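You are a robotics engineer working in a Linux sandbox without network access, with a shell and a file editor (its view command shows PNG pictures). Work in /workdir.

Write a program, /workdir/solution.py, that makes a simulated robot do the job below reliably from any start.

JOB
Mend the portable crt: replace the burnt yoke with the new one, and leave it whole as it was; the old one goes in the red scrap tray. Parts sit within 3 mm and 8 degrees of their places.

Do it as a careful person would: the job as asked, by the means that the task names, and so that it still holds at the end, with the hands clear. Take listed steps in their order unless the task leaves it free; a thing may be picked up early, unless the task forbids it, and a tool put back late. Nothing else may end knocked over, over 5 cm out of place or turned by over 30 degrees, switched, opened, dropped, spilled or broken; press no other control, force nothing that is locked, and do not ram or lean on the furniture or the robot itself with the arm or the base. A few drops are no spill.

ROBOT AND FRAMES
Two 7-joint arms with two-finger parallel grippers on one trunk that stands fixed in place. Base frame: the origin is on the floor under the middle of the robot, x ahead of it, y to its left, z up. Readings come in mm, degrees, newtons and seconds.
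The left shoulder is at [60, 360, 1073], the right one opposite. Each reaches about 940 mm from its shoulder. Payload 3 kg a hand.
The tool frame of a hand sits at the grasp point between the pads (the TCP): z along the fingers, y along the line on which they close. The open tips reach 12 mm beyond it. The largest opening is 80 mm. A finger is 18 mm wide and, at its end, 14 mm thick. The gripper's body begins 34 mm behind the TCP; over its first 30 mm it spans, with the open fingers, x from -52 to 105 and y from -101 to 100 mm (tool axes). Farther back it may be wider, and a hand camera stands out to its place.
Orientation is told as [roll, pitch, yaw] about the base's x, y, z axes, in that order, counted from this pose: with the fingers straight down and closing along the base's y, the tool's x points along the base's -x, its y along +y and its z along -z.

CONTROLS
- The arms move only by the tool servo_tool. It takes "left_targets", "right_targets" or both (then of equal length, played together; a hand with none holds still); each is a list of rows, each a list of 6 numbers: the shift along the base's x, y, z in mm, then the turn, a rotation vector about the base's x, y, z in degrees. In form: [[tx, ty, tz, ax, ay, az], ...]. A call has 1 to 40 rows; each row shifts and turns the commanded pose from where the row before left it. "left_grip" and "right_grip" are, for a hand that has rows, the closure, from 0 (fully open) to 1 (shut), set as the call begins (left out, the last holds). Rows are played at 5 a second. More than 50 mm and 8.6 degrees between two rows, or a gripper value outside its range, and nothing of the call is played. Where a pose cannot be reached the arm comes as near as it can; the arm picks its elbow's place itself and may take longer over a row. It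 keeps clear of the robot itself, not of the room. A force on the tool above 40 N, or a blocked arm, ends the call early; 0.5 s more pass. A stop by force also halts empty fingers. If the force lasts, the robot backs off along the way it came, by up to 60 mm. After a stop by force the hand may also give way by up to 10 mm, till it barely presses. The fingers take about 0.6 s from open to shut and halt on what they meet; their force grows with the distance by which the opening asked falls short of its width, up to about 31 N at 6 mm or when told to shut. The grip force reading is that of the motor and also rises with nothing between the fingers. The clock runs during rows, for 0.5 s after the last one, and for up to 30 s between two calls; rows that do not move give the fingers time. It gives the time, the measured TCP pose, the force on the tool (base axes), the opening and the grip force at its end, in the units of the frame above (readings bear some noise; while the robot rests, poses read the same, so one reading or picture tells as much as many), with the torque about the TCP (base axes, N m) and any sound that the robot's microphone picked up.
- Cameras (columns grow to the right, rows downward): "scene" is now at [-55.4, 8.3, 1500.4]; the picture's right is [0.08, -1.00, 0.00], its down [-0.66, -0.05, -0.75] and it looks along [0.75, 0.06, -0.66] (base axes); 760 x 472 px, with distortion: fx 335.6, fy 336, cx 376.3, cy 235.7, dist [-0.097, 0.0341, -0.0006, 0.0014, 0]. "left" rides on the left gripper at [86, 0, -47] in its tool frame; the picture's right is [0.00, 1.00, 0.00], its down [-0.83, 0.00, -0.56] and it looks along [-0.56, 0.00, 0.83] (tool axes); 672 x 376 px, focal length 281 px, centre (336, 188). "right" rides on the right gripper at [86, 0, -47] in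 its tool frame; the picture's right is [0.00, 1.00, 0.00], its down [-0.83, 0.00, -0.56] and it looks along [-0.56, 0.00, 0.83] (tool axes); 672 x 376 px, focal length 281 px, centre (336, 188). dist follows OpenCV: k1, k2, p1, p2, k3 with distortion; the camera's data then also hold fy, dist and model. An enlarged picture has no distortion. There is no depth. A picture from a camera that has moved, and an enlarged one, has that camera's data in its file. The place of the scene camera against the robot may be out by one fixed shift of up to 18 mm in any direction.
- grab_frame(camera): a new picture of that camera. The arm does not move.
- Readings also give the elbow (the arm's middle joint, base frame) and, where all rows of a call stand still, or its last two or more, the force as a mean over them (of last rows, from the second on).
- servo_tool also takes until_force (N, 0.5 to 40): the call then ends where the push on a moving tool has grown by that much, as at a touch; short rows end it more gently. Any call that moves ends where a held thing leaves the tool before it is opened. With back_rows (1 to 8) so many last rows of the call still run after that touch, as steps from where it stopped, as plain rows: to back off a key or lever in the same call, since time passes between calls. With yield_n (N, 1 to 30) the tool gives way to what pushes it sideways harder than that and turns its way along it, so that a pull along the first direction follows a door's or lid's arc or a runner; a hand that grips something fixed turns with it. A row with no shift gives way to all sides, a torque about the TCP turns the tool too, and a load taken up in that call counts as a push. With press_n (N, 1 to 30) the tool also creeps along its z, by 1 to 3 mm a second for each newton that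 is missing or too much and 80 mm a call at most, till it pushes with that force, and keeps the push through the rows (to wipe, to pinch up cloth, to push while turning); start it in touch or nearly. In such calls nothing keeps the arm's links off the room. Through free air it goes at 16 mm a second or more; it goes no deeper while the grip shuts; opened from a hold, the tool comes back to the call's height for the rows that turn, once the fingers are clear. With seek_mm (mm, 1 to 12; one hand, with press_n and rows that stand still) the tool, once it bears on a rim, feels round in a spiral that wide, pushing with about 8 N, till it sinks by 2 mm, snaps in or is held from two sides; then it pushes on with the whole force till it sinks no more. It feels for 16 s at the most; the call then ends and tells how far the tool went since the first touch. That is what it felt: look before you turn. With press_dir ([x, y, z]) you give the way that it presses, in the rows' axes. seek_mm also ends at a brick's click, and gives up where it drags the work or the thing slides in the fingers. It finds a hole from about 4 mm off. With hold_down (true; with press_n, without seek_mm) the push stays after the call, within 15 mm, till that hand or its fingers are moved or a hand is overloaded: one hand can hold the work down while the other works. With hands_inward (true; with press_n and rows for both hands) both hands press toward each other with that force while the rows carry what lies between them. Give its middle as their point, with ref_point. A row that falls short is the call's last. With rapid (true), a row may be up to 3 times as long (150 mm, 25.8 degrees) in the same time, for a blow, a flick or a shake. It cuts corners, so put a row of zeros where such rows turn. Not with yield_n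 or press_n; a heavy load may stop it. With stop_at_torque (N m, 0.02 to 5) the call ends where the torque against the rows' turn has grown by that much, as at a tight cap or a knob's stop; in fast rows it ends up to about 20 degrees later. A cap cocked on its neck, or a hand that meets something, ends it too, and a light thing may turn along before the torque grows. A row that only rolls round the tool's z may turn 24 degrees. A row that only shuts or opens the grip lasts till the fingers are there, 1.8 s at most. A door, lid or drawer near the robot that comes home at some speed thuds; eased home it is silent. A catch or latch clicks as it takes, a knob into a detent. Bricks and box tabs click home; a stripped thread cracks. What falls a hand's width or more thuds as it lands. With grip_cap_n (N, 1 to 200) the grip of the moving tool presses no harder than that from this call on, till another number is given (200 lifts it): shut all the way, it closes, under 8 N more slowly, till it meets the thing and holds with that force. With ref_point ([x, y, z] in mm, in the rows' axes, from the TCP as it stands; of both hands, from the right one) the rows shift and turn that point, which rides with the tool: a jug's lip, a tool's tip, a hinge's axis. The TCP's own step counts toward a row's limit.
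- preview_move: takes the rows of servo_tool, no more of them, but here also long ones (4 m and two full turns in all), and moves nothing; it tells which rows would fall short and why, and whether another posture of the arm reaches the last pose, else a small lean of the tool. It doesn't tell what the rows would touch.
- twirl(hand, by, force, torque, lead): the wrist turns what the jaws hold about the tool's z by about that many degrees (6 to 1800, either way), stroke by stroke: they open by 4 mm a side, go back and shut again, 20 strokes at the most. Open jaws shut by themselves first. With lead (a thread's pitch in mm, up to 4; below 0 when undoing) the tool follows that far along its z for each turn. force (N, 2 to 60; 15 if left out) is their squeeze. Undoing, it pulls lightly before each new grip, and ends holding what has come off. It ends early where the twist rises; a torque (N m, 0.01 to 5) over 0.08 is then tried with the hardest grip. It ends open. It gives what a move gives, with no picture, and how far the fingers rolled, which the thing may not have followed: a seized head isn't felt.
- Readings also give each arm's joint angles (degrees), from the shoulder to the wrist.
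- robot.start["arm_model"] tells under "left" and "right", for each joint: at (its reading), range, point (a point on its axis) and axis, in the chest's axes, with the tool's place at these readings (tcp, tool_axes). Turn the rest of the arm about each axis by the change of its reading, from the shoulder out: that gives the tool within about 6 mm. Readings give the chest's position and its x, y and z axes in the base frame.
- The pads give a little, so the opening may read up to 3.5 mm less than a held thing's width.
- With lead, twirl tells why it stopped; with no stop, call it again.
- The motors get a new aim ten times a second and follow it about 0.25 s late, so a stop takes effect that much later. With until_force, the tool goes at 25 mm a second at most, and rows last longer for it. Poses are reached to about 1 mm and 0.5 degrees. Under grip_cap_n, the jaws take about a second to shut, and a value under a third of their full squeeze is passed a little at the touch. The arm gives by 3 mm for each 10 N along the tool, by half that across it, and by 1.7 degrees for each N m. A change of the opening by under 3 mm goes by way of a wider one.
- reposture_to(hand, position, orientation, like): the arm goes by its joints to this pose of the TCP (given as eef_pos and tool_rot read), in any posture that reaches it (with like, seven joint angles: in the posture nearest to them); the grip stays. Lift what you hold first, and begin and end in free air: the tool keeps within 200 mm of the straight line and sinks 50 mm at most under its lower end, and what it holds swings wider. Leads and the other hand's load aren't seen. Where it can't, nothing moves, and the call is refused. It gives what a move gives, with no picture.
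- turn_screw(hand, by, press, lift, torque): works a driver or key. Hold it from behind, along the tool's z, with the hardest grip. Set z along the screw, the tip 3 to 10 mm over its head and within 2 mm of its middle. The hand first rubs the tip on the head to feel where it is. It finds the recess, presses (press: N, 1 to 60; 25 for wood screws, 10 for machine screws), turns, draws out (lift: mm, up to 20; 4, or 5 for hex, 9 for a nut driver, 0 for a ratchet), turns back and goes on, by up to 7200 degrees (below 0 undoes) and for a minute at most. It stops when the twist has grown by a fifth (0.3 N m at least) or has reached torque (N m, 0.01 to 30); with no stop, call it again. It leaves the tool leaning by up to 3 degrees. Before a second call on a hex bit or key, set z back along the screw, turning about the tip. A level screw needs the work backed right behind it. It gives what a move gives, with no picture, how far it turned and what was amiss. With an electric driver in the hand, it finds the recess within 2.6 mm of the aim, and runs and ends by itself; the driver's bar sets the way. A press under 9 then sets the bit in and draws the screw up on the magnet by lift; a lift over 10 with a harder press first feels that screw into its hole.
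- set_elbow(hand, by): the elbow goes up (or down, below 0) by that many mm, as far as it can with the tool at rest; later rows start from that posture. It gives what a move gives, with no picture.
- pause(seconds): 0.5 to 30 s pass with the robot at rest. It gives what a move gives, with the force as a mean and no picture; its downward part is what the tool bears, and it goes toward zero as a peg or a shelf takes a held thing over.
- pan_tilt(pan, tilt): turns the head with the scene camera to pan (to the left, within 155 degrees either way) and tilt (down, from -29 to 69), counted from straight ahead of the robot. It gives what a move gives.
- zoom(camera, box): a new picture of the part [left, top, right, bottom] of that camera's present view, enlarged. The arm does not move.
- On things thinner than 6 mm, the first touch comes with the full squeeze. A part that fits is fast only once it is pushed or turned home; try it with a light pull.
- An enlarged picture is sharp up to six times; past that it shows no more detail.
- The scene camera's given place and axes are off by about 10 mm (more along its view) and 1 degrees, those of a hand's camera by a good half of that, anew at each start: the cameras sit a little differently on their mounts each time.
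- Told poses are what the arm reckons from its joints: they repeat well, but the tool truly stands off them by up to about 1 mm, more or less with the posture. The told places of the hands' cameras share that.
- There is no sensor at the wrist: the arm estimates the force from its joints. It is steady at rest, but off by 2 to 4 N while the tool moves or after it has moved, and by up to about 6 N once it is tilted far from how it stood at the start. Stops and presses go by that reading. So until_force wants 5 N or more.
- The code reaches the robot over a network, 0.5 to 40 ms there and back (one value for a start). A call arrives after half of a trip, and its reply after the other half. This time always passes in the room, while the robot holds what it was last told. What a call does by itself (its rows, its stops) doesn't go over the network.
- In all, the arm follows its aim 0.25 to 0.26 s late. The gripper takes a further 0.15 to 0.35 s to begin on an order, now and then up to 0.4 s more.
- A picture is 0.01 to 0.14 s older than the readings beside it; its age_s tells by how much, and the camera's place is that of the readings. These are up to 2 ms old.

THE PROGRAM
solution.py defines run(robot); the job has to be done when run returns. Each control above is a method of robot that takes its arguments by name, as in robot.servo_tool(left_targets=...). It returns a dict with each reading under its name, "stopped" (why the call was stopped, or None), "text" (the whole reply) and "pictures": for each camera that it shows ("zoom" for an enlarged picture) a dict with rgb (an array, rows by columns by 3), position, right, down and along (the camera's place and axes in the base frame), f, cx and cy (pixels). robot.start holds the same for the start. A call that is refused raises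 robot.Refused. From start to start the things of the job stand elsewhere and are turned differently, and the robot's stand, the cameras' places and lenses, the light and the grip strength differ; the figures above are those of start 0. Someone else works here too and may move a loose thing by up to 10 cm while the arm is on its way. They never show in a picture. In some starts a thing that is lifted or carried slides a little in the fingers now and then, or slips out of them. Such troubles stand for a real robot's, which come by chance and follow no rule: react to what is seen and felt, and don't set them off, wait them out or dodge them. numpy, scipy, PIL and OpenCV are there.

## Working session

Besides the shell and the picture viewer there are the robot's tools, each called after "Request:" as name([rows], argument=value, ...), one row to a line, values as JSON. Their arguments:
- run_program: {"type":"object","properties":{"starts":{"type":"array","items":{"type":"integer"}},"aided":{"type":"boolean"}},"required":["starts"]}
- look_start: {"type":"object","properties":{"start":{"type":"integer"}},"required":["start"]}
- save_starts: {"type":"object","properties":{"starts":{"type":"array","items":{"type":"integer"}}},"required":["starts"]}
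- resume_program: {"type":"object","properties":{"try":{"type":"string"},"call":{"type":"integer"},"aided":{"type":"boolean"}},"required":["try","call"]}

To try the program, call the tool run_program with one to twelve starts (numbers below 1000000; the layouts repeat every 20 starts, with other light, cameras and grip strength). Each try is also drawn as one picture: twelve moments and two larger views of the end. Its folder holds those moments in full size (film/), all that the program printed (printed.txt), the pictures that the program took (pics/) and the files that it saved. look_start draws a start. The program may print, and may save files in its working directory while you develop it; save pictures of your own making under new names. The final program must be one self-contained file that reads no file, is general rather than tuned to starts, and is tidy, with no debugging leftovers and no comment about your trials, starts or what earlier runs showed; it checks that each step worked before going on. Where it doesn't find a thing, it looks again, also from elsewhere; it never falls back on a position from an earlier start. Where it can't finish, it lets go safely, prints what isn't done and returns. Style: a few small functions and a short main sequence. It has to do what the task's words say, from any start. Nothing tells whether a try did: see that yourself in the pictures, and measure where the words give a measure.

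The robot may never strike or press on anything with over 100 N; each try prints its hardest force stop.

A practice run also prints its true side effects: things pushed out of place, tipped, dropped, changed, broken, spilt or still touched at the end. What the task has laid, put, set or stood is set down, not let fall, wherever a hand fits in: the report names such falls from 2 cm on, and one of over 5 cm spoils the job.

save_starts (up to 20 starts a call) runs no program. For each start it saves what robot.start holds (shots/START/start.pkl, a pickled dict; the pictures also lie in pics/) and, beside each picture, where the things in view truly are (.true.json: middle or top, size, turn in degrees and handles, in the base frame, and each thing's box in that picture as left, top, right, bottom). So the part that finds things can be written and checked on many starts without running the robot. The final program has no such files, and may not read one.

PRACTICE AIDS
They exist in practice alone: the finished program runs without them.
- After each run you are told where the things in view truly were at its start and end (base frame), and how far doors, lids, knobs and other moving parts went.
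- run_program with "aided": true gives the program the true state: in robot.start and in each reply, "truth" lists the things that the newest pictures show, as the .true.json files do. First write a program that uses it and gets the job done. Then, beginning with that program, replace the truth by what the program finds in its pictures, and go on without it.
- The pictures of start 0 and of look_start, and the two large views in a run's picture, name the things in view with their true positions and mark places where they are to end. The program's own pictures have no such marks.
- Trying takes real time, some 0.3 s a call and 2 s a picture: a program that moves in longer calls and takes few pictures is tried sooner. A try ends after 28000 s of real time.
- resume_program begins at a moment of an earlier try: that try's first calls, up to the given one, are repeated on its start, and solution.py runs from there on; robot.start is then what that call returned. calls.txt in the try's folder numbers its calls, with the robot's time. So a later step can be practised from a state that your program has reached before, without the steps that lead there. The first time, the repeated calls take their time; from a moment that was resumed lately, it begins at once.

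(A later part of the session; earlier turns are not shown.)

```bash
cd /workdir && cat job.py dev.py build.sh
```

```text
from bench import *  # BUILD

# ---------------------------------------------------------------- the steps

TRIES = 7


def wake(bench, hand):
    """Brings a hand to rest, having learnt how its camera sits."""
    bench.hand = hand
    for x in (560, 640, 480):
        bench.overlook(x, 330 * hand.outward)
        if hand.find_own_fingers():
            return bench.withdraw()
    raise Failure(f"the {hand.side} camera doesn't show its fingers")


def find_socket_board(bench):
    board = bench.stack[-1]
    for lookout in ((630, 0), (630, 200), (560, -200), (450, 0), (780, 50)):
        bench.overlook(*lookout)
        for guess in bench.sightings(bench.hand.view(), board, lookout, 175,
                                     lambda x, y: pose(x, y, bench.table) @ board.seat)[:2]:
            if (T := bench.inspect(board, guess)) is not None:
                return levelled(T)
    raise Failure("the tube is nowhere to be seen")


def true_camera(bench, guess):
    """Turns the camera's mount till the socket board lies at one place from two heights; gives its pose."""
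    hand, sights = bench.hand, []
    for height in (230, 75):
        bench.travel(bench.viewpoint(guess, height=height))
        view = hand.view(raised(guess, 16), 48)
        score, T = match(view, BOARD, [guess], 12, (3, 3, 5, 0.3, 0.3, 3))
        if score < 0.5:
            raise Failure(f"the {hand.side} camera doesn't show the socket board")
        sights.append((hand.T[:3, 3], apply(T, (0, 0, 16)) - hand.T[:3, 3]))
    gone, seen = np.subtract(*sights)
    turn = np.degrees(np.cross(gone, seen) / (norm(gone) * norm(seen)))
    hand.correct_mount(view, hand.T, moved(hand.T, turn=turn))
    return levelled(moved(hand.T, turn=turn) @ inv(hand.T) @ T)


def get_to_know(bench):
    for hand in (bench.right, bench.left):
        wake(bench, hand)
    tube = true_camera(bench, find_socket_board(bench)) @ inv(bench.stack[-1].seat)
    bench.table = tube[2, 3]
    bench.set_tube(tube)
    for part in [bench.burnt] + bench.wedges + bench.stack:
        part.T = bench.home(part)
    bench.use(bench.right)
    true_camera(bench, bench.stack[-1].T)
    bench.use(bench.left)
    bench.survey()
    bench.locate(bench.new)


def choose_grip(bench, part):
    """A slanted grip that also serves at the neck, else an upright one by which to turn the part."""
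    hand, home = bench.hand, bench.home(part)
    slanted = [(max(hand.strain(part.T @ grip), hand.strain(home @ grip)), grip, [part.T @ grip, home @ grip])
               for grip in map(part.slanted_grip, TURNS) if hand.twist(part.T @ grip) * hand.twist(home @ grip) > 0]
    upright = [(hand.strain(part.T @ grip), grip, [part.T @ grip])
               for turn in TURNS for grip in map(part.upright_grip, (turn, turn + 180))]
    for options in (slanted, upright):
        for strain, grip, stations in sorted(options, key=lambda option: max(option[0], 0.7)):
            free = (options is slanted and close_to(part.T, home, 5, 180)
                    or bench.room(part.T @ grip, part.width + 22, part) > -0.5)
            if strain <= 1 and free and hand.can_reach(*stations, raised(stations[-1], 90)):
                return grip
    raise Mishap(f"there is no way to take the {part.name}")


def lower_onto(bench, part, grip):
    """Brings the open fingers down beside the part and shuts them."""
    hand, goal = bench.hand, part.T @ grip
    hand.set_gap(part.width + 22)
    bench.travel(bench.lifted_clear(goal))
    if hand.move(raised(goal, 5), step=5, feel=10):
        raise Mishap(f"the fingers met something above the {part.name}")
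    hand.place(raised(goal, 5))
    if hand.move(goal, step=1, feel=6):
        hand.move(raised(hand.T, 1.5), step=1)
    hand.grasp(part)


def lift(bench):
    """Raises the hand, with what it holds, straight up till it is clear."""
    hand = bench.hand
    goal = bench.lifted_clear(raised(hand.T, 10), margin=8)
    if not hand.part:
        hand.move(goal, step=12)
    elif hand.move(raised(hand.T, 8), step=1.5, feel=22) or hand.move(goal, step=5, feel=14):
        name = hand.part.name
        hand.set_gap(hand.gap + 16)
        raise Mishap(f"the {name} doesn't come free")


def let_go(bench):
    bench.hand.set_gap(bench.hand.gap + 20)
    lift(bench)


def set_down(bench, goal):
    hand, part = bench.hand, bench.hand.part
    bench.bare = bench.bare[norm(bench.bare[:, :2] - goal[:2, 3], axis=1) > 100]
    bench.travel(bench.lifted_clear(raised(goal, 35) @ hand.grip))
    if hand.move(raised(goal, 12) @ hand.grip, step=5, feel=9):
        raise Mishap(f"something is in the way of the {part.name}")
    hand.move(raised(goal, 0.5) @ hand.grip, step=1.5, feel=7)
    let_go(bench)
    part.T = goal


def park(bench, part):
    """Sets the held part on bare wood, turned so that a slanted hand can take it to the neck."""
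    hand, slanted = bench.hand, part.slanted_grip()
    way = np.sign(hand.twist(bench.home(part) @ slanted)) * hand.outward
    spots = bench.bare[(bench.bare[:, 2] > part.radius + 8) & (bench.bare[:, 0] < bench.tube[0, 3] + 100)]
    cost = norm(spots[:, :2] - part.T[:2, 3], axis=1) - 10 * spots[:, 2].clip(max=part.radius + 30)
    for x, y, _ in spots[np.argsort(cost)]:
        for twist in (125, 103, 142):
            goal = pose(x, y, bench.table, hand.bearing(pose(x, y)) + way * twist - part.side)
            if (hand.strain(goal @ hand.grip) <= 1
                    and all(bench.room(goal @ grip, part.width + 22, part) > 10 for grip in (slanted, hand.grip))
                    and hand.can_reach(goal @ hand.grip)):
                return set_down(bench, goal)
    raise Mishap(f"there is no room to set the {part.name} down")


def scrap(bench, part):
    hand, tray = bench.hand, bench.fixtures["tray"][1]
    yaw = hand.bearing(tray) - 125 * hand.outward - yaw_of(hand.grip)
    set_down(bench, pose(*tray[:2, 3], bench.table + 4, yaw))


def push_home(bench, part):
    """Slides the held part down the neck. Tells whether it reached its seat and, if it latches, clicked."""
    hand, home = bench.hand, bench.home(part)
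    hand.place(at_height(home, bench.table + NECK_TOP + 5) @ hand.grip)
    if hand.move(raised(home, 5) @ hand.grip, step=3, feel=9):
        return False
    hand.move(raised(home, -5 if part.latches else -0.5) @ hand.grip, step=1, feel=14 if part.latches else 8)
    return "heard" in hand.heard if part.latches else part.T[2, 3] < home[2, 3] + 3


def mount(bench, part):
    hand = bench.hand
    for _ in range(3):
        over = at_height(bench.home(part), bench.table + NECK_TOP + 12) @ hand.grip
        bench.travel(moved(over, levelled(over)[:3, 0] * (part.radius + 30)))
        bench.measure_grip()
        bench.measure_tube()
        if push_home(bench, part):
            let_go(bench)
            part.T = bench.home(part)
            return
        lift(bench)
    raise Mishap(f"the {part.name} doesn't go onto the neck")


def is_off(bench, part):
    return not bench.on_tube(part)


def is_scrapped(bench, part):
    if not bench.on_tube(part):
        bench.survey()
    if "tray" not in bench.fixtures:
        raise Mishap("the scrap tray isn't to be seen")
    return np.all(abs(apply(inv(bench.fixtures["tray"][1]), part.T[:3, 3])) < (35, 35, 12))


def is_seated(bench, part):
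    if not close_to(part.T, bench.home(part), 30, 180):
        return False
    bench.measure_tube()
    return close_to(part.T, bench.home(part), 2.8, 5)


def bring(bench, hand, part, put, has_arrived):
    """Takes a part from wherever it is and puts it, till a look shows that it has arrived."""
    bench.use(hand)
    for _ in range(TRIES):
        try:
            if hand.part:
                park(bench, part)
            bench.withdraw()
            bench.survey()
            bench.locate(part)
            if has_arrived(bench, part):
                return
            grip = choose_grip(bench, part)
            lower_onto(bench, part, grip)
            lift(bench)
            (park if put is mount and grip[2, 2] > 0.9 else put)(bench, part)
            bench.locate(part)
            if has_arrived(bench, part):
                return
        except Mishap as mishap:
            print(f"Trying again: {mishap}.")
            with suppress(Mishap):
                lift(bench)
    raise Failure(f"the {part.name} could not be put in its place")


def slide(bench, wedge, goal):
    hand = bench.hand
    beside = wedge.T @ pose(7, 0, 16) @ WEDGE_GRIP
    hand.set_gap(wedge.width + 22)
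    bench.travel(raised(beside, 75))
    if hand.move(beside, step=5, feel=10) or hand.move(wedge.T @ WEDGE_GRIP, step=3, feel=10):
        raise Mishap(f"the hand met something above the {wedge.name}")
    hand.place(wedge.T @ WEDGE_GRIP)
    hand.grasp(wedge)
    for _ in range(2):
        hand.move(raised(goal, 0.5) @ hand.grip, step=1, feel=12)
    hand.set_gap(wedge.width + 22)
    hand.move(beside, raised(beside, 75), step=10)


def shift_wedge(bench, wedge, offset):
    """Slides a wedge to that offset from its seat, till a look shows it there."""
    bench.use(bench.left if wedge.T[1, 3] > 0 else bench.right)
    for attempt in range(TRIES):
        try:
            bench.hand.set_gap(80)
            bench.travel(bench.viewpoint(bench.tube, height=NECK_TOP + 45))
            bench.measure_tube()
            view = bench.look(wedge.T, 50, wedge)
            guesses = [bench.home(wedge) @ WEDGE_DRAWN, bench.home(wedge), wedge.T]
            score, T = match(view, WEDGE, guesses, 5, LYING_FLAT)
            if score < wedge.least_score:
                raise Mishap(f"the {wedge.name} isn't to be seen")
            wedge.T = T
            if close_to(T, bench.home(wedge) @ offset, min(1.8 + 0.3 * attempt, 2.8), 5):
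                return
            slide(bench, wedge, bench.home(wedge) @ offset)
        except Mishap as mishap:
            print(f"Trying again: {mishap}.")
            with suppress(Mishap):
                let_go(bench)
            bench.withdraw()
    raise Failure(f"the {wedge.name} could not be slid to its place")


def steps(bench):
    left, right = bench.left, bench.right
    for part in reversed(bench.stack):
        yield f"take off the {part.name}", partial(bring, bench, left, part, park, is_off)
    for wedge in bench.wedges:
        yield f"draw back the {wedge.name}", partial(shift_wedge, bench, wedge, WEDGE_DRAWN)
    yield "scrap the burnt yoke", partial(bring, bench, right, bench.burnt, scrap, is_scrapped)
    yield "fit the new yoke", partial(bring, bench, left, bench.new, mount, is_seated)
    for wedge in bench.wedges:
        yield f"push in the {wedge.name}", partial(shift_wedge, bench, wedge, pose())
    for part in bench.stack:
        yield f"put back the {part.name}", partial(bring, bench, left, part, mount, is_seated)


def finish(bench):
    """Sets down whatever is still held and takes the hand away."""
    hand = bench.hand
    with suppress(Mishap, hand.robot.Refused):
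        if hand.part:
            hand.move(at_height(hand.T, bench.table), step=2, feel=8)
            let_go(bench)
    with suppress(hand.robot.Refused):
        bench.withdraw()


def run(robot):
    bench = Bench(robot)
    to_do = [("find the tube and the new yoke", partial(get_to_know, bench)), *steps(bench)]
    try:
        while to_do:
            to_do[0][1]()
            del to_do[0]
        print("The yoke is replaced and the tube is whole again.")
    except (Failure, Mishap, robot.Refused) as trouble:
        print(f"Stopped: {trouble}. Not done: {'; '.join(name for name, _ in to_do)}.")
    finish(bench)

# ======== dev logging
import pickle, time, traceback, sys
np.set_printoptions(suppress=True,linewidth=200,precision=1)
LOG=open('log.txt','w'); PICS=[]; ST={'truth':{},'t':0,'n':0}
def log(*a): print(f"[{ST['n']} {ST['t']:.0f}]",*a,file=LOG,flush=True)
def six(T): return np.r_[T[:3,3],Rotation.from_matrix(T[:3,:3]).as_euler('xyz',degrees=True)].round(1)
def true_pose(name,near):
    key={'clamp':'neck clamp'}.get(name,name.replace(' ring',' magnet ring')); key='yoke wedge' if 'wedge' in name else key
    L=ST['truth'].get(key)
    if not L: return None
    t=min(L,key=lambda t:norm(t['centre']-near[:3,3]))
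    if 'wedge' in name: return pose(*t['centre'],t['yaw']),t['tilt']
    return pose(*t['centre'],t['yaw']-90)@(pose(-4,0,-5) if 'ring' in name else pose(0,-5.5,-5) if 'clamp' in name else pose(z=-27) if 'yoke' in name else pose(z=-14.5)),t['tilt']
def err(name,T):
    r=true_pose(name,T)
    return '' if r is None else f"ERR {(T[:3,3]-r[0][:3,3])} yaw {wrap(yaw_of(T)-yaw_of(r[0])):.1f} truetilt {r[1]}"
class Spy:
    def __init__(s,r): s.r=r; s.start=r.start; s.Refused=r.Refused
    def __getattr__(s,name):
        f=getattr(s.r,name)
        def g(**kw):
            ST['n']+=1
            try: o=f(**kw)
            except Exception as e: log('REFUSED',name,e); raise
            ST['t']=o.get('time',ST['t']); T={}
            for t in o.get('truth',[]): T.setdefault(t['name'],[]).append(t)
            ST['truth'].update(T)
            ex=[l[:230] for l in o['text'].split('\n') if not l.startswith(('time','left_','right_','chest','head pan','left joints allow','right joints allow'))]
            who=[fr.name for fr in traceback.extract_stack()[:-1] if fr.name not in('play','move','w','view','look')][-2:]
            if name in('servo_tool','reposture_to','set_elbow'):
                sd=kw.get('hand') or ('left' if 'left_targets' in kw else 'right')
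                e=np.array(o[sd+'_eef_pos'])-ST['goal'][:3,3] if 'goal' in ST else ''
                log('  ','/'.join(who),sd[0],len(kw.get(sd+'_targets',[])),np.array(o[sd+'_eef_pos']),np.round(o[sd+'_tool_rot']).astype(int),'e',e,'g',o[sd+'_finger_gap'],'F',np.array(o[sd+'_wrist_force']),'q',np.round(o[sd+'_joint angles']).astype(int),*ex)
            elif name=='preview_move':
                if 'short' in o['text']: log('   preview',*ex)
            elif 'pictures' in o and o['pictures']:
                p=list(o['pictures'].values())[0]; h=ST['bench'].hand; b=ST['bench']
                PICS.append(dict(n=ST['n'],tag=who,pic={k:v for k,v in p.items() if k!='rgb'},name=name,side=h.side,H=h.T,gap=h.gap,mount=h.mount,truth=o.get('truth'),tube=b.tube,parts={q.name:q.T for q in b.parts}))
            return o
        return g
def spy(owner,name,after=None,before=None):
    f=owner[name] if isinstance(owner,dict) else getattr(owner,name)
    def w(*a,**k):
        if before: before(*a,**k)
        r=f(*a,**k)
        if after: after(r,*a,**k)
        return r
    owner.__setitem__(name,w) if isinstance(owner,dict) else setattr(owner,name,w)
G=globals()
spy(Bench,'__init__',lambda r,b,*a: ST.update(bench=b))
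spy(Hand,'move',lambda *a,**k: ST.pop('goal',0),lambda h,*g,**k: ST.update(goal=g[-1]))
spy(G,'match',lambda r,*a: ST.update(score=round(float(r[0]),2)))
spy(Bench,'is_part',lambda r,b,v,p,s,T: log(' see',p.name,r,'score %.2f'%s,[round(float(colour_share(v,p.shape,T,c)),2) for c in p.shape.spots],six(T),err(p.name,T)))
spy(Bench,'measure_tube',lambda r,b: log(' tube',ST['score'],six(b.tube)))
spy(Bench,'measure_grip',lambda r,b: log(' grip',ST['score'],'change',six(inv(ST['was'])@b.hand.part.T),err(b.hand.part.name,b.hand.part.T)),lambda b: ST.update(was=b.hand.part.T))
spy(Bench,'survey',lambda r,b: log(' survey',{k:six(v[1]) if k=='tray' else v[0].points.min(0) for k,v in b.fixtures.items() if k in('tray','leaflet')},int((b.bare[:,2]>45).sum())))
spy(Hand,'correct_mount',lambda r,h,*a: log(' mount',h.side,ST['score'],h.mount[:3,3],(turn_between(np.eye(4),h.mount)*100).round()))
spy(G,'bring',None,lambda b,h,p,*a: log('=== bring',p.name))
spy(G,'shift_wedge',lambda r,b,w,o: log(' wedge ok',ST['score'],six(inv(b.home(w))@w.T),err(w.name,w.T)),lambda b,p,*a: log('=== wedge',p.name))
spy(G,'slide',None,lambda b,w,g: log(' wedge',ST['score'],six(inv(b.home(w))@w.T),err(w.name,w.T)))
spy(G,'get_to_know',lambda r,b: log(' tube',six(b.tube),err('burnt yoke',b.burnt.T)))
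_print=print
def print(*a,**k):
    if 'file' not in k: log('!!!',*a); a=(f"[{ST['n']}]",str(a[0])[:150])
    _print(*a,**k)
_run=run
def run(robot):
    t=time.time(); c=time.process_time()
    try: _run(Spy(robot))
    except Exception: log(traceback.format_exc()); _print(traceback.format_exc()[-700:])
    _print('real %.0f cpu %.0f'%(time.time()-t,time.process_time()-c))
    pickle.dump(PICS,open('views.pkl','wb')); LOG.close()
#!/bin/bash
cd /workdir; cat head.txt geo.py vis.py parts.py hand.py bench.py job.py | sed 's/^from .* # BUILD$//' > final.py
cp final.py solution.py; for f in "$@"; do cat $f.py >> solution.py; done
python3 -c "import solution" && wc -l solution.py
```

```bash
cd /workdir && cut -c1-260 runs/013_start13/log.txt | head -190
```

```text
[1 4]    overlook/travel r 17 [ 559.8 -330.3 1159.7] [ 0 34 90] e [-0.2 -0.3 -0.3] g 80.0 F [0.8 2.  1. ] q [ 10  -7   5 116 -32  82 -67]
[2 4]  mount right 0.69 [2.7 3.5 1. ] [-5.  2. 31.]
[3 8]    withdraw/travel r 17 [ 450.5 -399.7 1153.4] [0 0 0] e [0.5 0.3 0.4] g 80.0 F [1.2 1.7 2. ] q [ -4 -30  -2 136  -1  74  -5]
[4 9]    withdraw/relax r 0 [ 450.4 -399.6 1153.4] [0 0 0] e  g 80.0 F [-0.1  0.9  1.7] q [ -7 -30   1 136   1  74  -6]
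[5 14]    overlook/travel l 19 [ 559.5  330.2 1160.6] [  0  34 -90] e [-0.5  0.2  0.6] g 80.0 F [-0.9 -0.6  0.8] q [ 12  -7   3 116 -32  82 -67]
[6 14]  mount left 0.66 [-2.5  2.4  5.7] [-3.  3. 42.]
[7 18]    withdraw/travel l 17 [ 450.3  399.8 1152.3] [0 0 0] e [ 0.3 -0.2 -0.7] g 80.0 F [ 0.4 -0.7  1.2] q [ -2 -30  -3 136  -2  74  -4]
[8 19]    withdraw/relax l 0 [ 450.4  399.5 1153.2] [0 0 0] e  g 80.0 F [-0.2 -0.3  1. ] q [ -7 -30   1 136   0  74  -6]
[9 23]    overlook/travel l 18 [ 629.2    0.4 1159.4] [  0  34 -90] e [-0.8  0.4 -0.6] g 80.0 F [-2.3  0.4 -0.4] q [ 36  50  16  30 -41 122 -56]
[10 23]  see socket board False score 1.12 [0.0, 0.0] [ 813.  -114.4  962.6   -0.    -0.5 -146. ] ERR [223.  -14.4  -1.9] yaw 34.0 truetilt 0
[10 23]  see socket board True score 0.88 [1.0, 1.0] [ 589.2 -100.8  963.4   -1.9    0.3  179.6] ERR [-0.8 -0.8 -1.1] yaw -0.4 truetilt 0
[10 23]  see socket board False score 0.59 [0.0, 0.0] [740.3  61.5 958.2  -2.7  -0.5  97.5] ERR [150.3 161.5  -6.3] yaw -82.5 truetilt 0
[10 23]  see socket board False score 0.58 [0.0, 0.0] [474.9 190.5 964.   -0.6   1.4 -90.5] ERR [-115.1  290.5   -0.5] yaw 89.5 truetilt 0
[10 23]  see socket board False score 0.33 [0.0, 0.75] [624.9 -98.5 966.    1.7  -3.4 179.3] ERR [34.9  1.5  1.5] yaw -0.7 truetilt 0
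[10 23]  see socket board False score 0.28 [0.0, 0.98] [ 575.7   11.6  964.     2.1   -0.7 -180. ] ERR [-14.3 111.6  -0.5] yaw 0.0 truetilt 0
[10 23]  see socket board False score 0.21 [1.0, 0.23] [ 538.7 -100.8  965.4    0.2    2.2    0.3] ERR [-51.3  -0.8   0.9] yaw -179.7 truetilt 0
[10 23]  see socket board False score 0.00 [0.0, 0.0] [ 421.5 -139.7  964.     0.     0.   120. ] ERR [-168.5  -39.7   -0.5] yaw -60.0 truetilt 0
[11 33]    inspect/travel l 17 [ 544.4 -100.7 1051.8] [  0  48 180] e [ 0.2 -0.2  0.4] g 80.0 F [ 1.  -1.4  0.5] q [ 24  14  26 114 -73  41 -80]
[12 33]  see socket board True score 0.85 [1.0, 1.0] [ 589.6  -98.8  963.8   -1.9    0.4 -180. ] ERR [-0.4  1.2 -0.7] yaw 0.0 truetilt 0
[13 36]    true_camera/travel l 8 [ 544.4  -98.5 1194. ] [   0   48 -180] e [-0.2  0.4  0.2] g 80.0 F [ 0.3 -1.2 -1.4] q [  22    4   28  108  -54   47 -100]
[15 39]    true_camera/travel l 9 [ 544.7  -98.4 1038.1] [   0   48 -180] e [ 0.1  0.5 -0.7] g 80.0 F [ 1.2 -1.   0.4] q [ 24  14  25 115 -74  40 -78]
[16 39]  mount left 0.87 [-2.8  2.3  5.7] [-9. 25. 37.]
[17 46]    withdraw/travel l 31 [ 450.2  399.6 1153.1] [0 0 0] e [ 0.2 -0.4  0.1] g 80.0 F [ 0.2 -2.   0.9] q [-15 -30   8 136   4  74 -10]
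[18 47]    withdraw/relax l 0 [ 449.9  400.3 1152.8] [0 0 0] e  g 80.0 F [-1.  -0.8  1.6] q [ -9 -30   2 136   1  74  -7]
[19 54]    true_camera/travel r 30 [ 545.4  -88.5 1194.4] [  0  48 165] e [-0.5 -0.5 -0.3] g 80.0 F [ 2.7  1.9 -1.1] q [  23  -16   12  129  -49   43 -100]
[21 56]    true_camera/travel r 9 [ 546.1  -88.1 1039.4] [  0  48 165] e [ 0.2 -0.1 -0.3] g 80.0 F [ 2.3  0.7 -0.3] q [ 19  -4  15 136 -72  35 -73]
[22 56]  mount right 0.91 [1.9 2.9 1.3] [-43.  48.  20.]
[23 64]    withdraw/travel r 30 [ 449.6 -400.  1153.4] [0 0 0] e [-0.4  0.   0.4] g 80.0 F [1.  0.5 1.1] q [ -7 -30   1 136   1  74  -7]
[24 64]    withdraw/relax r 0 [ 449.6 -399.9 1153.4] [0 0 0] e  g 80.0 F [-0.2  0.1  0.5] q [ -7 -30   1 136   0  74  -6]
[25 68]    overlook/travel l 17 [ 529.8  200.2 1161. ] [  0  34 -90] e [ 0.4 -0.3  0.3] g 80.0 F [-1.3  0.8  0.6] q [ 11  -3  19 109 -28  91 -56]
[26 70]    survey/set_gap l 4 [ 529.8  200.3 1161. ] [  0  34 -90] e  g 0.0 F [-1.1  1.   0.5] q [ 11  -3  19 109 -28  91 -56]
[27 70]  survey {'leaflet': array([747.4, -99.5, 740.7])} 103
[28 72]    locate/set_gap l 4 [ 529.8  200.3 1161. ] [  0  34 -90] e  g 80.0 F [-1.1  0.6 -0.1] q [ 11  -3  19 109 -28  91 -56]
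[29 74]    overlook/travel l 7 [ 529.3  230.9 1060.3] [  0  34 -90] e [-0.1  0.4 -0.4] g 80.0 F [-2.4 -0.8  1.1] q [ 10  -1  17 122 -30  77 -52]
[30 74]  see new yoke True score 0.92 [0.0] [642.9 190.4 747.9  -0.2   0.7 -35.2] ERR [-0.1  0.4  1.9] yaw 110.8 truetilt 0
[30 74]  see new yoke True score 0.92 [0.0] [642.9 190.4 748.   -0.2   0.7 -35.2] ERR [-0.1  0.4  2. ] yaw 110.8 truetilt 0
[30 74]  see new yoke True score 0.92 [0.0] [642.9 190.4 748.   -0.2   0.7 -35.2] ERR [-0.1  0.4  2. ] yaw 110.8 truetilt 0
[30 74]  see new yoke True score 0.92 [0.0] [642.9 190.4 748.   -0.2   0.7 -35.2] ERR [-0.1  0.4  2. ] yaw 110.8 truetilt 0
[30 74]  see new yoke True score 0.85 [0.0] [299.6  56.9 737.1   0.4   0.7  72.2] ERR [-343.4 -133.1   -8.9] yaw -141.8 truetilt 0
[30 74]  see new yoke True score 0.70 [0.0] [309.9  80.8 740.2   1.5   1.1 167.9] ERR [-333.1 -109.2   -5.8] yaw -46.1 truetilt 0
[30 74]  see new yoke True score 0.67 [0.0] [764.6  83.4 748.9  -1.6   9.3 -15.2] ERR [ 121.6 -106.6    2.9] yaw 130.8 truetilt 0
[30 74]  see new yoke True score 0.45 [0.0] [335.2 172.7 748.  -11.3  -7.1 -95.2] ERR [-307.8  -17.3    2. ] yaw 50.8 truetilt 0
[31 107]    inspect/travel l 10 [616.6 153.5 919.9] [   0   48 -126] e [ 0.3 -0.6  0.3] g 80.0 F [-1.  -0.4  0.5] q [ 16  22  17 118 -67  61 -49]
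[32 107]  see new yoke True score 0.69 [1.0] [ 642.4  190.2  747.5   -0.2   -0.2 -146.3] ERR [-0.6  0.2  1.5] yaw -0.3 truetilt 0
[32 107]  tube [ 589.4  -99.5  740.7    0.     0.  -179.9] ERR [-0.6  0.5  0.7] yaw 0.1 truetilt 0
[32 107] === bring socket board
[33 117]    withdraw/travel l 23 [ 449.   400.3 1152.8] [0 0 0] e [-1.   0.3 -0.2] g 80.0 F [-0.4 -0.1  1.5] q [ -9 -30   2 136   1  74  -7]
[34 118]    withdraw/relax l 0 [ 450.4  400.2 1153.1] [0 0 0] e  g 80.0 F [-0.5 -0.1  0.9] q [ -9 -30   2 136   1  74  -7]
[35 122]    overlook/travel l 17 [ 529.1  200.  1160.1] [  0  34 -90] e [-0.3 -0.5 -0.6] g 80.0 F [-0.9  0.9  0.8] q [ 11  -3  19 109 -28  91 -56]
[36 124]    survey/set_gap l 4 [ 529.   200.1 1160.2] [  0  34 -90] e  g 0.0 F [-1.3  0.6  0.3] q [ 11  -3  19 109 -28  91 -56]
[37 124]  survey {'leaflet': array([749.4, -99.5, 740.7])} 103
[38 126]    locate/set_gap l 4 [ 529.   200.1 1160.2] [  0  34 -90] e  g 79.4 F [-1.4  0.8  0.3] q [ 11  -3  19 109 -28  91 -56]
[39 131]    inspect/travel l 17 [ 544.2  -99.6 1052.7] [  0  48 180] e [-0.2  0.  -0. ] g 79.4 F [0.  0.2 0.8] q [ 22  14  27 114 -73  42 -79]
[40 131]  see socket board True score 0.84 [1.0, 1.0] [ 589.9  -99.2  964.3   -1.3    1.5 -179.8] ERR [-0.1  0.8 -0.2] yaw 0.2 truetilt 0
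[42 135]    lower_onto/set_gap l 4 [ 544.2  -99.3 1052.8] [  0  48 180] e  g 48.3 F [ 0.3 -0.4  0.8] q [ 22  14  27 114 -73  42 -79]
[43 137]    lower_onto/travel l 5 [ 586.7 -100.4 1034.3] [ -2  49 179] e [ 0.5 -0.4  0.2] g 48.3 F [ 1.1 -1.   0.1] q [ 23  20  25 108 -77  42 -80]
[44 139]    bring/lower_onto l 8 [ 586.1  -99.6 1002.1] [ -2  50 179] e [-0.1  0.4  0.2] g 48.3 F [ 0.2 -1.4  0.5] q [ 24  23  24 109 -82  41 -75]
[45 140]    lower_onto/place l 2 [ 586.1  -99.8 1002.1] [ -3  49 178] e [-0.1  0.2  0.2] g 48.3 F [-0.1 -0.7 -1. ] q [ 24  23  24 108 -81  42 -76]
[46 142]    bring/lower_onto l 7 [ 586.  -100.4  996.6] [ -2  50 179] e [-0.2 -0.4 -0.3] g 48.3 F [0.6 0.  0.8] q [ 24  23  24 109 -82  42 -74]
[47 144]    grasp/set_gap l 4 [586.1 -99.9 996.7] [ -2  50 179] e  g 25.3 F [1.  1.6 1.1] q [ 24  23  24 109 -82  42 -74]
[48 146]    bring/lift l 7 [ 586.2 -100.2 1004.6] [ -2  50 179] e [ 0.1 -0.3 -0.1] g 25.3 F [ 0.3 -0.4 -2. ] q [ 24  23  24 109 -81  42 -75] heard: pop
[49 148]    bring/lift l 5 [ 586.1 -100.2 1024.4] [ -2  50 179] e [ 0.  -0.3  0.1] g 25.3 F [ 0.8 -1.3 -2. ] q [ 23  21  24 108 -79  42 -78]
[51 153]    set_down/travel l 20 [471.6 306.  808. ] [   0   48 -132] e [ 0.   0.1 -0.1] g 25.3 F [-1.2 -1.2  0.3] q [  10   15    9  150 -100   46  -20]
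[52 154]    park/set_down l 6 [471.4 306.3 785.5] [   0   48 -132] e [-0.2  0.4  0.4] g 25.3 F [-0.9 -0.1 -0.1] q [  10   20    8  148 -103   47  -17]
[53 157]    park/set_down l 9 [471.5 305.7 773. ] [   0   48 -132] e [-0.1 -0.2 -0.6] g 25.3 F [-0.6 -1.   1.3] q [  10   22    8  147 -104   48  -15]
[54 158]    let_go/set_gap l 4 [471.5 305.7 773.1] [   0   48 -132] e  g 45.4 F [-0.8 -1.   1.2] q [  10   22    8  147 -104   48  -15]
[55 160]    let_go/lift l 2 [471.5 305.6 783.1] [   0   48 -132] e [ 0.  -0.1  0. ] g 45.4 F [ 0.3 -0.2 -1.7] q [  10   20    8  148 -103   47  -16]
[56 162]    locate/set_gap l 4 [471.6 305.6 783.1] [   0   48 -132] e  g 80.0 F [ 0.2 -0.3 -1.5] q [  10   20    8  148 -103   47  -16]
[57 163]    inspect/travel l 6 [443.2 275.4 829.5] [   0   48 -132] e [0.  0.3 0.8] g 80.0 F [ 0.8  0.6 -0.3] q [ 13   9  12 154 -92  47 -23]
[58 163]  see socket board True score 0.81 [1.0, 1.0] [ 474.1  308.1  740.3    0.1    1.3 -132.3] ERR [0.1 0.1 0.8] yaw -0.3 truetilt 0
[58 163] === bring white ring
[59 171]    withdraw/travel l 25 [ 450.2  399.5 1152.2] [0 0 0] e [ 0.2 -0.5 -0.8] g 80.0 F [ 0.  -1.4  0.6] q [ -8 -30   2 137   1  74  -7]
[60 172]    withdraw/relax l 0 [ 450.4  400.4 1153.2] [0 0 0] e  g 80.0 F [-1.9 -0.2 -0.2] q [ -8 -30   2 136   1  74  -7]
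[61 176]    overlook/travel l 17 [ 528.6  199.6 1160.5] [  0  34 -90] e [-0.8 -0.9 -0.2] g 80.0 F [-0.4 -0.6  1. ] q [ 12  -3  18 109 -28  92 -56]
[62 178]    survey/set_gap l 4 [ 528.6  199.8 1160.5] [  0  34 -90] e  g 0.0 F [-0.8 -0.7  1.4] q [ 12  -3  18 110 -28  92 -56]
[63 178]  survey {'leaflet': array([747.5, -99.5, 740.7])} 79
[64 181]    locate/set_gap l 4 [ 528.6  199.8 1160.5] [  0  34 -90] e  g 80.0 F [-1.  -0.2  1.6] q [ 12  -3  18 110 -28  92 -56]
[65 185]    inspect/travel l 16 [ 544.6  -99.7 1014.2] [   0   48 -180] e [ 0.2 -0.1  0.3] g 80.0 F [-0.2 -0.8 -0.8] q [ 24  17  26 114 -78  41 -74]
[66 185]  see white ring True score 0.92 [1.0] [ 589.6  -99.6  942.9    0.     0.  -179.9] ERR [-0.4  0.4  0.9] yaw 0.1 truetilt 0
[68 189]    lower_onto/set_gap l 4 [ 544.7  -99.5 1014.3] [   0   48 -180] e  g 63.0 F [ 0.4 -1.3 -0.2] q [ 24  17  26 114 -78  41 -74]
[69 191]    lower_onto/travel l 5 [587.2 -99.6 991.9] [   0   48 -180] e [ 0.5 -0.  -0.6] g 63.0 F [ 0.3 -0.3  1.6] q [ 23  24  24 109 -81  40 -75]
[70 193]    bring/lower_onto l 7 [586.6 -99.9 964.5] [   0   48 -180] e [-0.1 -0.3  0.7] g 63.0 F [0.1 0.2 0.9] q [ 24  26  23 108 -85  39 -71]
[71 194]    lower_onto/place l 2 [586.8 -98.8 963.7] [   0   48 -180] e [ 0.1  0.8 -0.1] g 63.0 F [ 1.3 -0.8  0.6] q [ 24  26  23 108 -85  39 -71]
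[72 194]    lower_onto/place l 2 [586.8 -99.9 963.6] [   0   48 -179] e [ 0.1 -0.3 -0.2] g 63.0 F [-0.4 -0.7  0.4] q [ 24  26  23 108 -85  40 -71]
[73 196]    bring/lower_onto l 6 [586.7 -99.6 958.6] [   0   48 -180] e [ 0.  -0.  -0.2] g 63.0 F [0.1 0.3 1. ] q [ 24  27  23 108 -86  40 -70]
[74 198]    grasp/set_gap l 4 [586.7 -99.6 958.6] [   0   48 -180] e  g 40.6 F [0.6 0.6 0.8] q [ 24  27  23 108 -86  40 -70]
[75 200]    bring/lift l 7 [586.7 -99.9 966.5] [   0   48 -180] e [ 0.  -0.3 -0.1] g 40.6 F [ 0.6 -0.1 -1.7] q [ 24  26  23 108 -85  40 -71]
[76 202]    bring/lift l 9 [ 586.4  -99.7 1005.1] [   0   48 -180] e [-0.3 -0.1 -0.4] g 40.6 F [ 0.  -0.4 -0.9] q [ 23  22  24 109 -80  40 -76]
[78 209]    set_down/travel l 21 [591.7 378.9 791.8] [   0   48 -123] e [-0.2  0.9  0.3] g 40.6 F [-1.9 -1.   0.3] q [  2  28   3 130 -96  43 -30]
[79 210]    park/set_down l 6 [592.1 378.  768.7] [  -1   49 -123] e [ 0.2 -0.   0.2] g 40.6 F [-0.7 -0.9  0.2] q [  3  32   3 128 -98  44 -28]
[80 213]    park/set_down l 9 [591.9 377.7 756.7] [   0   48 -123] e [ 0.  -0.3 -0.3] g 40.6 F [ 0.  -1.1  0.1] q [  3  34   3 127 -99  44 -26]
[81 214]    let_go/set_gap l 4 [592.  377.9 756.9] [   0   48 -123] e  g 60.8 F [-1.2 -1.3 -0.4] q [  3  34   3 127 -99  44 -26]
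[82 215]    let_go/lift l 2 [591.8 377.5 766.7] [   0   48 -123] e [-0.2 -0.4 -0.2] g 60.8 F [-1.  -0.6 -1.9] q [  3  32   3 128 -98  44 -27]
[83 217]    locate/set_gap l 4 [591.8 377.5 766.7] [   0   48 -123] e  g 79.7 F [-1.4 -0.8 -1.9] q [  3  32   3 128 -98  44 -27]
[84 219]    inspect/travel l 6 [568.4 342.3 812.6] [   0   48 -122] e [-0.6 -0.3  0.7] g 79.7 F [-0.3  0.4 -0.3] q [  5  23   6 134 -91  46 -31]
[85 219]  see white ring True score 0.94 [1.0] [ 593.3  380.2  740.8    0.     0.  -122.4] ERR [-0.8 -0.2  0.8] yaw -0.4 truetilt 0
[85 219] === bring purple ring
[86 227]    withdraw/travel l 24 [ 450.6  400.3 1152.2] [0 0 0] e [ 0.6  0.3 -0.8] g 79.7 F [ 1.3 -0.7  0.7] q [-16 -30   8 136   4  74 -10]
[87 228]    withdraw/relax l 0 [ 450.2  400.  1153.2] [0 0 0] e  g 79.7 F [-0.4 -0.3  1. ] q [ -9 -30   3 136   1  74  -7]
[88 232]    overlook/travel l 17 [ 529.5  200.4 1160.9] [  0  34 -90] e [ 0.1 -0.1  0.2] g 79.7 F [-1.8  0.5  0.1] q [ 11  -2  19 109 -28  92 -56]
[89 234]    survey/set_gap l 4 [ 529.4  200.5 1160.9] [  0  34 -90] e  g 0.0 F [-1.2  0.3  0.1] q [ 11  -2  19 109 -28  92 -56]
[90 234]  survey {'leaflet': array([749.4, -95.5, 740.7])} 53
[91 237]    locate/set_gap l 4 [ 529.4  200.5 1160.9] [  0  34 -90] e  g 79.7 F [-1.5  0.2 -0.1] q [ 11  -2  19 109 -28  92 -56]
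[92 241]    inspect/travel l 17 [ 544.5  -99.5 1003.5] [  0  48 180] e [ 0.1  0.1 -0.4] g 79.7 F [ 0.7 -0.4  0.2] q [ 23  18  26 115 -79  41 -73]
[93 241]  see purple ring True score 0.81 [1.0] [ 589.6  -99.5  932.7    0.     0.  -178.8] ERR [-0.4  0.5  0.7] yaw 1.2 truetilt 0
[95 245]    lower_onto/set_gap l 4 [ 544.3  -99.6 1003.5] [  0  48 180] e  g 62.7 F [ 0.5 -0.5 -0.4] q [ 23  18  26 115 -79  41 -73]
[96 246]    lower_onto/travel l 5 [586.6 -99.  994.2] [   0   48 -178] e [-0.1  0.5 -0.1] g 62.7 F [-0.3 -0.4  1.8] q [ 23  24  25 108 -81  41 -74]
[97 249]    bring/lower_onto l 10 [ 586.5 -100.   953.8] [   0   48 -179] e [-0.2 -0.5  0.3] g 62.7 F [ 0.5 -0.5  0.7] q [ 24  28  23 108 -86  41 -69]
[98 250]    lower_onto/place l 2 [586.6 -99.8 953.7] [   0   48 -179] e [-0.1 -0.3  0.2] g 62.7 F [-0.1 -0.3  0.4] q [ 24  28  23 108 -86  40 -69]
[99 252]    bring/lower_onto l 7 [586.7 -98.7 948.5] [   0   48 -179] e [ 0.   0.8 -0. ] g 62.7 F [ 0.5 -1.1  1.8] q [ 24  28  23 108 -86  40 -69]
[100 254]    grasp/set_gap l 4 [586.6 -99.  948.6] [   0   48 -179] e  g 40.6 F [ 0.7 -0.5  4.1] q [ 24  28  23 108 -86  40 -69]
[101 256]    bring/lift l 7 [586.9 -99.3 956.1] [   0   48 -179] e [ 0.3 -0.3 -0.5] g 40.6 F [ 0.8 -1.2 -1.5] q [ 24  27  23 108 -85  40 -70]
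[102 258]    bring/lift l 11 [ 587.   -98.6 1005.3] [   0   48 -179] e [ 0.4  0.4 -0.3] g 40.6 F [ 0.8 -0.4 -0.9] q [ 23  22  25 108 -79  41 -76]
[104 265]    set_down/travel l 24 [494.3 426.3 791.8] [   0   48 -133] e [-0.5 -0.6  0.2] g 40.6 F [-1.2  0.4  0.6] q [  -2   19    0  148 -123   39  -16]
[105 266]    park/set_down l 6 [495.4 427.7 768.6] [   0   48 -133] e [0.6 0.8 0. ] g 40.6 F [ 0.  -0.9  0.7] q [  -2   23    0  146 -126   40  -13]
[106 269]    park/set_down l 9 [494.8 425.8 756.9] [   0   48 -133] e [-0.  -1.1 -0.2] g 40.6 F [-1.3  0.   0. ] q [  -2   25    1  145 -127   42  -10]
[107 270]    let_go/set_gap l 4 [494.8 425.8 756.9] [   0   48 -133] e  g 60.8 F [-1.4 -0.2 -0.1] q [  -2   25    1  145 -127   42  -10]
[108 272]    let_go/lift l 2 [494.5 425.9 766.8] [   0   48 -133] e [-0.3  0.1 -0.1] g 60.8 F [-1.  -0.9 -2.2] q [  -2   23    0  146 -126   41  -12]
[109 273]    locate/set_gap l 4 [494.5 425.9 766.8] [   0   48 -133] e  g 79.7 F [-0.7 -1.  -2.1] q [  -2   23    0  146 -126   41  -12]
[110 275]    inspect/travel l 6 [466.4 396.3 812.8] [   0   48 -133] e [-0.2  0.7  0.9] g 79.7 F [0.4 0.4 0.1] q [   1   12    2  154 -118   40  -17]
[111 275]  see purple ring True score 0.84 [1.0] [ 496.6  428.3  740.6   -0.     0.  -136.1] ERR [-1.2 -0.6  0.6] yaw -1.1 truetilt 0
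[111 275] === bring yellow ring
[112 283]    withdraw/travel l 26 [ 450.2  399.7 1152.3] [0 0 0] e [ 0.2 -0.3 -0.7] g 79.7 F [-0.7 -0.3  0.3] q [-10 -30   4 137   2  73  -8]
[113 284]    withdraw/relax l 0 [ 450.2  399.7 1152.3] [0 0 0] e  g 79.7 F [-0.4  0.1 -0.1] q [-10 -30   4 137   2  73  -8]
[114 288]    overlook/travel l 17 [ 529.5  200.6 1161. ] [  0  34 -90] e [0.1 0.1 0.3] g 79.7 F [-2.8 -0.7  1.3] q [ 10  -2  20 109 -28  92 -56]
[115 290]    survey/set_gap l 4 [ 529.5  200.7 1161.1] [  0  34 -90] e  g 0.0 F [-2.7 -1.   0.4] q [ 10  -2  20 109 -28  92 -56]
[116 290]  survey {'leaflet': array([749.4, -93.5, 740.7])} 35
[117 293]    locate/set_gap l 4 [ 529.5  200.7 1161.1] [  0  34 -90] e  g 80.0 F [-2.1 -0.5  0.5] q [ 10  -2  20 109 -28  92 -56]
[118 297]    inspect/travel l 17 [543.9 -99.9 994.2] [  0  48 180] e [-0.5 -0.3  0.3] g 80.0 F [-0.1  0.1  1.2] q [ 22  19  27 115 -81  41 -71]
[119 297]  see yellow ring False score 0.83 [0.0] [ 589.9 -100.   923.3    1.5    2.5  179.6] ERR [-0.1 -0.   1.3] yaw -0.4 truetilt 0
[120 303]    overlook/travel l 17 [ 585.7  -99.6 1060.5] [  0  35 -95] e [-3.7 -0.1 -0.2] g 80.0 F [-0.9 -1.2 -0.3] q [ 46  62  16  23 -40 119 -51] left hand out of reach, approached as far as the arm can: row 15 (row 15: the arm is stretched; short by 3.0 mm 
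[120 303] !!! Trying again: the left hand was held up: out of reach.
[121 304]    bring/lift l 2 [ 584.8  -98.3 1069.9] [  0  35 -95] e [-0.9  1.3 -0.6] g 80.0 F [-0.9  0.1 -0.4] q [ 46  60  15  26 -39 119 -51]
[122 309]    withdraw/travel l 21 [ 449.5  400.6 1152.6] [0 0 0] e [-0.5  0.6 -0.4] g 80.0 F [ 0.  -0.5  1.1] q [ -2 -30  -3 137  -2  74  -5]
[123 310]    withdraw/relax l 0 [ 449.7  399.7 1153.5] [0 0 0] e  g 80.0 F [-1.2 -0.8  0.2] q [ -6 -30   0 136   0  74  -6]
[124 314]    overlook/travel l 17 [ 529.7  200.6 1160.6] [  0  34 -90] e [ 0.3  0.1 -0.1] g 80.0 F [-1.9  0.6  0.9] q [ 14  -3  16 109 -28  91 -56]
[125 316]    survey/set_gap l 4 [ 529.8  200.7 1160.6] [  0  34 -90] e  g 0.0 F [-1.5 -0.2  0.5] q [ 14  -3  16 109 -28  91 -56]
[126 316]  survey {'leaflet': array([747.5, -99.5, 740.7])} 38
[127 319]    locate/set_gap l 4 [ 529.8  200.7 1160.6] [  0  34 -90] e  g 79.7 F [-1.5 -0.6  0.6] q [ 14  -3  16 109 -28  91 -56]
[128 321]    overlook/travel l 7 [ 529.4  231.  1060.1] [  0  34 -90] e [ 0.   0.5 -0.6] g 79.7 F [-1.5  0.3  0.5] q [ 12  -1  14 122 -30  77 -52]
[129 321]  see yellow ring False score 1.07 [0.0] [ 496.8  428.5  741.    -3.     2.4 -138.6] ERR [ -93.2  528.5 -181. ] yaw 41.4 truetilt 0
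[129 321]  see yellow ring False score 0.86 [0.0] [ 593.3  380.   743.     0.7    0.7 -122.9] ERR [   3.3  480.  -179. ] yaw 57.1 truetilt 0
[129 321]  see yellow ring False score 0.86 [0.0] [ 496.5  428.8  740.8   -1.4    0.2 -135.4] ERR [ -93.5  528.8 -181.2] yaw 44.6 truetilt 0
[129 321]  see yellow ring False score 0.00 [0.0] [ 622.2  183.   740.7    0.     0.  -120. ] ERR [  32.2  283.  -181.3] yaw 60.0 truetilt 0
[129 321]  see yellow ring False score 0.00 [0.0] [742.3  87.6 740.7   0.    0.    0. ] ERR [ 152.3  187.6 -181.3] yaw -180.0 truetilt 0
[129 321]  see yellow ring False score 0.00 [0.0] [ 637.7  203.4  740.7    0.     0.  -168. ] ERR [  47.7  303.4 -181.3] yaw 12.0 truetilt 0
[129 321]  see yellow ring False score 0.00 [0.0] [622.4 179.  740.7   0.    0.  -96. ] ERR [  32.4  279.  -181.3] yaw 84.0 truetilt 0
[129 321]  see yellow ring False score 0.00 [0.0] [656.5 185.  740.7   0.    0.    0. ] ERR [  66.5  285.  -181.3] yaw -180.0 truetilt 0
[130 338]    overlook/travel l 15 [ 549.3 -100.2 1060.6] [  0  34 -90] e [-0.1 -0.7 -0.1] g 79.7 F [-1.9 -0.1 -0.9] q [ 41  48  20  48 -35 113 -38]
[131 338]  see yellow ring False score 0.54 [0.0] [ 530.1 -331.7  741.1    2.7    0.9 -144. ] ERR [ -59.9 -231.7 -180.9] yaw 36.0 truetilt 0
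[131 338]  see yellow ring False score 0.15 [0.0] [ 648.3 -129.1  837.3    6.1  -22.2  131.1] ERR [ 58.3 -29.1 -84.7] yaw -48.9 truetilt 0
[131 338]  see yellow ring False score 0.02 [0.16] [ 637.7 -147.2  831.8   -1.7  -21.3  132.3] ERR [ 47.7 -47.2 -90.2] yaw -47.7 truetilt 0
[131 338]  see yellow ring False score 0.00 [0.0] [ 353.1 -281.8  740.8    0.5    0.    71.6] ERR [-236.9 -181.8 -181.2] yaw -108.4 truetilt 0
[131 338]  see yellow ring False score 0.00 [0.0] [ 763.7 -280.9  740.7    0.     0.    36. ] ERR [ 173.7 -180.9 -181.3] yaw -144.0 truetilt 0
[131 338]  see yellow ring False score 0.00 [0.0] [ 599.7 -124.   848.7    0.     0.  -168. ] ERR [  9.7 -24.  -73.3] yaw 12.0 truetilt 0
[131 338]  see yellow ring False score 0.00 [0.0] [ 613.1 -121.4  848.7    0.     0.   132. ] ERR [ 23.1 -21.4 -73.3] yaw -48.0 truetilt 0
[131 338]  see yellow ring False score 0.00 [0.0] [ 582.9 -107.   848.7    0.     0.     0. ] ERR [ -7.1  -7.  -73.3] yaw -180.0 truetilt 0
[132 357]    overlook/travel l 20 [ 469.1  400.7 1060.6] [  0  34 -90] e [-0.3  0.2 -0.1] g 79.7 F [-0.6 -1.   0.7] q [  2 -20   5 144 -36  66 -65]
[133 357]  see yellow ring False score 0.91 [0.0] [ 496.7  428.8  741.1   -0.2    1.5 -119.4] ERR [ -93.3  528.8 -180.9] yaw 60.6 truetilt 0
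[133 357]  see yellow ring False score 0.90 [0.0] [593.3 380.6 740.8   2.9  -3.  -60.4] ERR [   3.3  480.6 -181.2] yaw 119.6 truetilt 0
[133 357]  see yellow ring False score 0.89 [0.0] [ 496.7  428.8  741.4   -0.     1.6 -119.3] ERR [ -93.3  528.8 -180.6] yaw 60.7 truetilt 0
[133 357]  see yellow ring False score 0.89 [0.0] [496.7 428.8 741.4   1.5   0.8 -59.4] ERR [ -93.3  528.8 -180.6] yaw 120.6 truetilt 0
[133 357]  see yellow ring False score 0.85 [0.0] [ 496.9  428.9  740.1   -0.7    1.2 -134.5] ERR [ -93.1  528.9 -181.9] yaw 45.5 truetilt 0
[133 357]  see yellow ring False score 0.75 [0.0] [ 468.4  318.5  741.8    1.4    0.1 -119.9] ERR [-121.6  418.5 -180.2] yaw 60.1 truetilt 0
[133 357]  see yellow ring False score 0.64 [0.0] [244.1 192.9 740.7  -0.2   0.1  12.5] ERR [-345.9  292.9 -181.3] yaw -167.5 truetilt 0
[133 357]  see yellow ring False score 0.00 [0.0] [622.3 184.6 740.7   0.    0.    0. ] ERR [  32.3  284.6 -181.3] yaw -180.0 truetilt 0
[134 372]    overlook/travel l 16 [ 649.3   70.8 1061.2] [  0  34 -90] e [-0.1  0.3  0.5] g 79.7 F [-0.8  0.1 -0.5] q [ 22  34  18  73 -36  97 -48]
[135 372]  see yellow ring False score 0.59 [0.0] [826.4  63.  741.3 -10.2  -1.8 -25. ] ERR [ 236.4  163.  -180.7] yaw 155.0 truetilt 0
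[135 372]  see yellow ring False score 0.59 [0.0] [826.6  63.  741.1  -9.7  -2.  -25. ] ERR [ 236.6  163.  -180.9] yaw 155.0 truetilt 0
[135 372]  see yellow ring False score 0.34 [0.0] [571.1 -69.4 848.    0.1  -0.6 133.6] ERR [-18.9  30.6 -74. ] yaw -46.4 truetilt 0
[135 372]  see yellow ring False score 0.26 [0.0] [551.  -55.9 839.   -9.9 -20.5 -21. ] ERR [-39.   44.1 -83. ] yaw 159.0 truetilt 0
[135 372]  see yellow ring False score 0.00 [0.0] [ 868.  -114.9  740.7    0.     0.   -12. ] ERR [ 278.   -14.9 -181.3] yaw 168.0 truetilt 0
[135 372]  see yellow ring False score 0.00 [0.0] [625.2 176.2 740.7   0.    0.  168. ] ERR [  35.2  276.2 -181.3] yaw -12.0 truetilt 0
[135 372]  see yellow ring False score 0.00 [0.0] [469.4 317.3 740.7   0.    0.  -96. ] ERR [-120.6  417.3 -181.3] yaw 84.0 truetilt 0
[135 372]  see yellow ring False score 0.00 [0.0] [862.3 -71.  740.7   0.    0.  180. ] ERR [ 272.3   29.  -181.3] yaw 0.0 truetilt 0
[136 384]    overlook/travel l 15 [ 496.7 -141.3 1060.3] [  0  34 -90] e [57.3 78.2 -0.4] g 79.7 F [-0.3  0.2  1. ] q [ 46  48  21  48 -33 114 -33] left hand out of reach, approached as far as the arm can: row 10 (row 10: the arm would meet the other arm; shor
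[136 384] !!! Trying again: the left hand was held up: out of reach.
[137 385]    bring/lift l 2 [ 496.7 -141.1 1070.3] [  0  34 -90] e [0.  0.2 0. ] g 79.7 F [-0.5  0.2 -0.2] q [ 46  49  20  46 -33 116 -33]
[138 390]    withdraw/travel l 22 [ 449.1  400.  1153.4] [0 0 0] e [-0.9  0.   0.4] g 79.7 F [-0.8 -1.2  0.9] q [ -4 -30  -2 136  -1  74  -5]
[139 391]    withdraw/relax l 0 [ 450.5  400.  1152.7] [0 0 0] e  g 79.7 F [0.1 0.5 1.4] q [ -7 -30   1 136   0  74  -6]
[140 395]    overlook/travel l 17 [ 528.8  200.4 1161.1] [  0  34 -90] e [-0.6 -0.1  0.4] g 79.7 F [-1.7  0.8  0.3] q [ 14  -3  16 109 -28  91 -56]
[141 397]    survey/set_gap l 4 [ 528.8  200.4 1161. ] [  0  34 -90] e  g 0.0 F [-1.7  0.6  0.1] q [ 14  -3  16 109 -28  91 -56]
[142 397]  survey {'leaflet': array([749.4, -99.5, 740.7])} 39
[143 400]    locate/set_gap l 4 [ 528.8  200.4 1161. ] [  0  34 -90] e  g 80.0 F [-2.   0.7  0.2] q [ 14  -3  16 109 -28  91 -56]
[144 402]    overlook/travel l 7 [ 529.5  230.6 1060.2] [  0  34 -90] e [ 0.1  0.1 -0.5] g 80.0 F [-2.3  0.2  1. ] q [ 12  -1  14 122 -31  78 -52]
[145 402]  see yellow ring False score 0.85 [0.0] [ 593.4  380.1  743.     0.8    0.6 -123.2] ERR [   3.4  480.1 -179. ] yaw 56.8 truetilt 0
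[145 402]  see yellow ring False score 0.84 [0.0] [ 496.8  429.7  739.5   -1.1    1.3 -137.6] ERR [ -93.2  529.7 -182.5] yaw 42.4 truetilt 0
[145 402]  see yellow ring False score 0.81 [0.0] [ 496.7  429.1  740.9   -1.     0.1 -135.7] ERR [ -93.3  529.1 -181.1] yaw 44.3 truetilt 0
[145 402]  see yellow ring False score 0.15 [0.0] [568.   26.  741.9  -0.7  -0.  -23.3] ERR [ -22.   126.  -180.1] yaw 156.7 truetilt 0
[145 402]  see yellow ring False score 0.00 [0.0] [745.3  47.8 740.7   0.    0.   12. ] ERR [ 155.3  147.8 -181.3] yaw -168.0 truetilt 0
```

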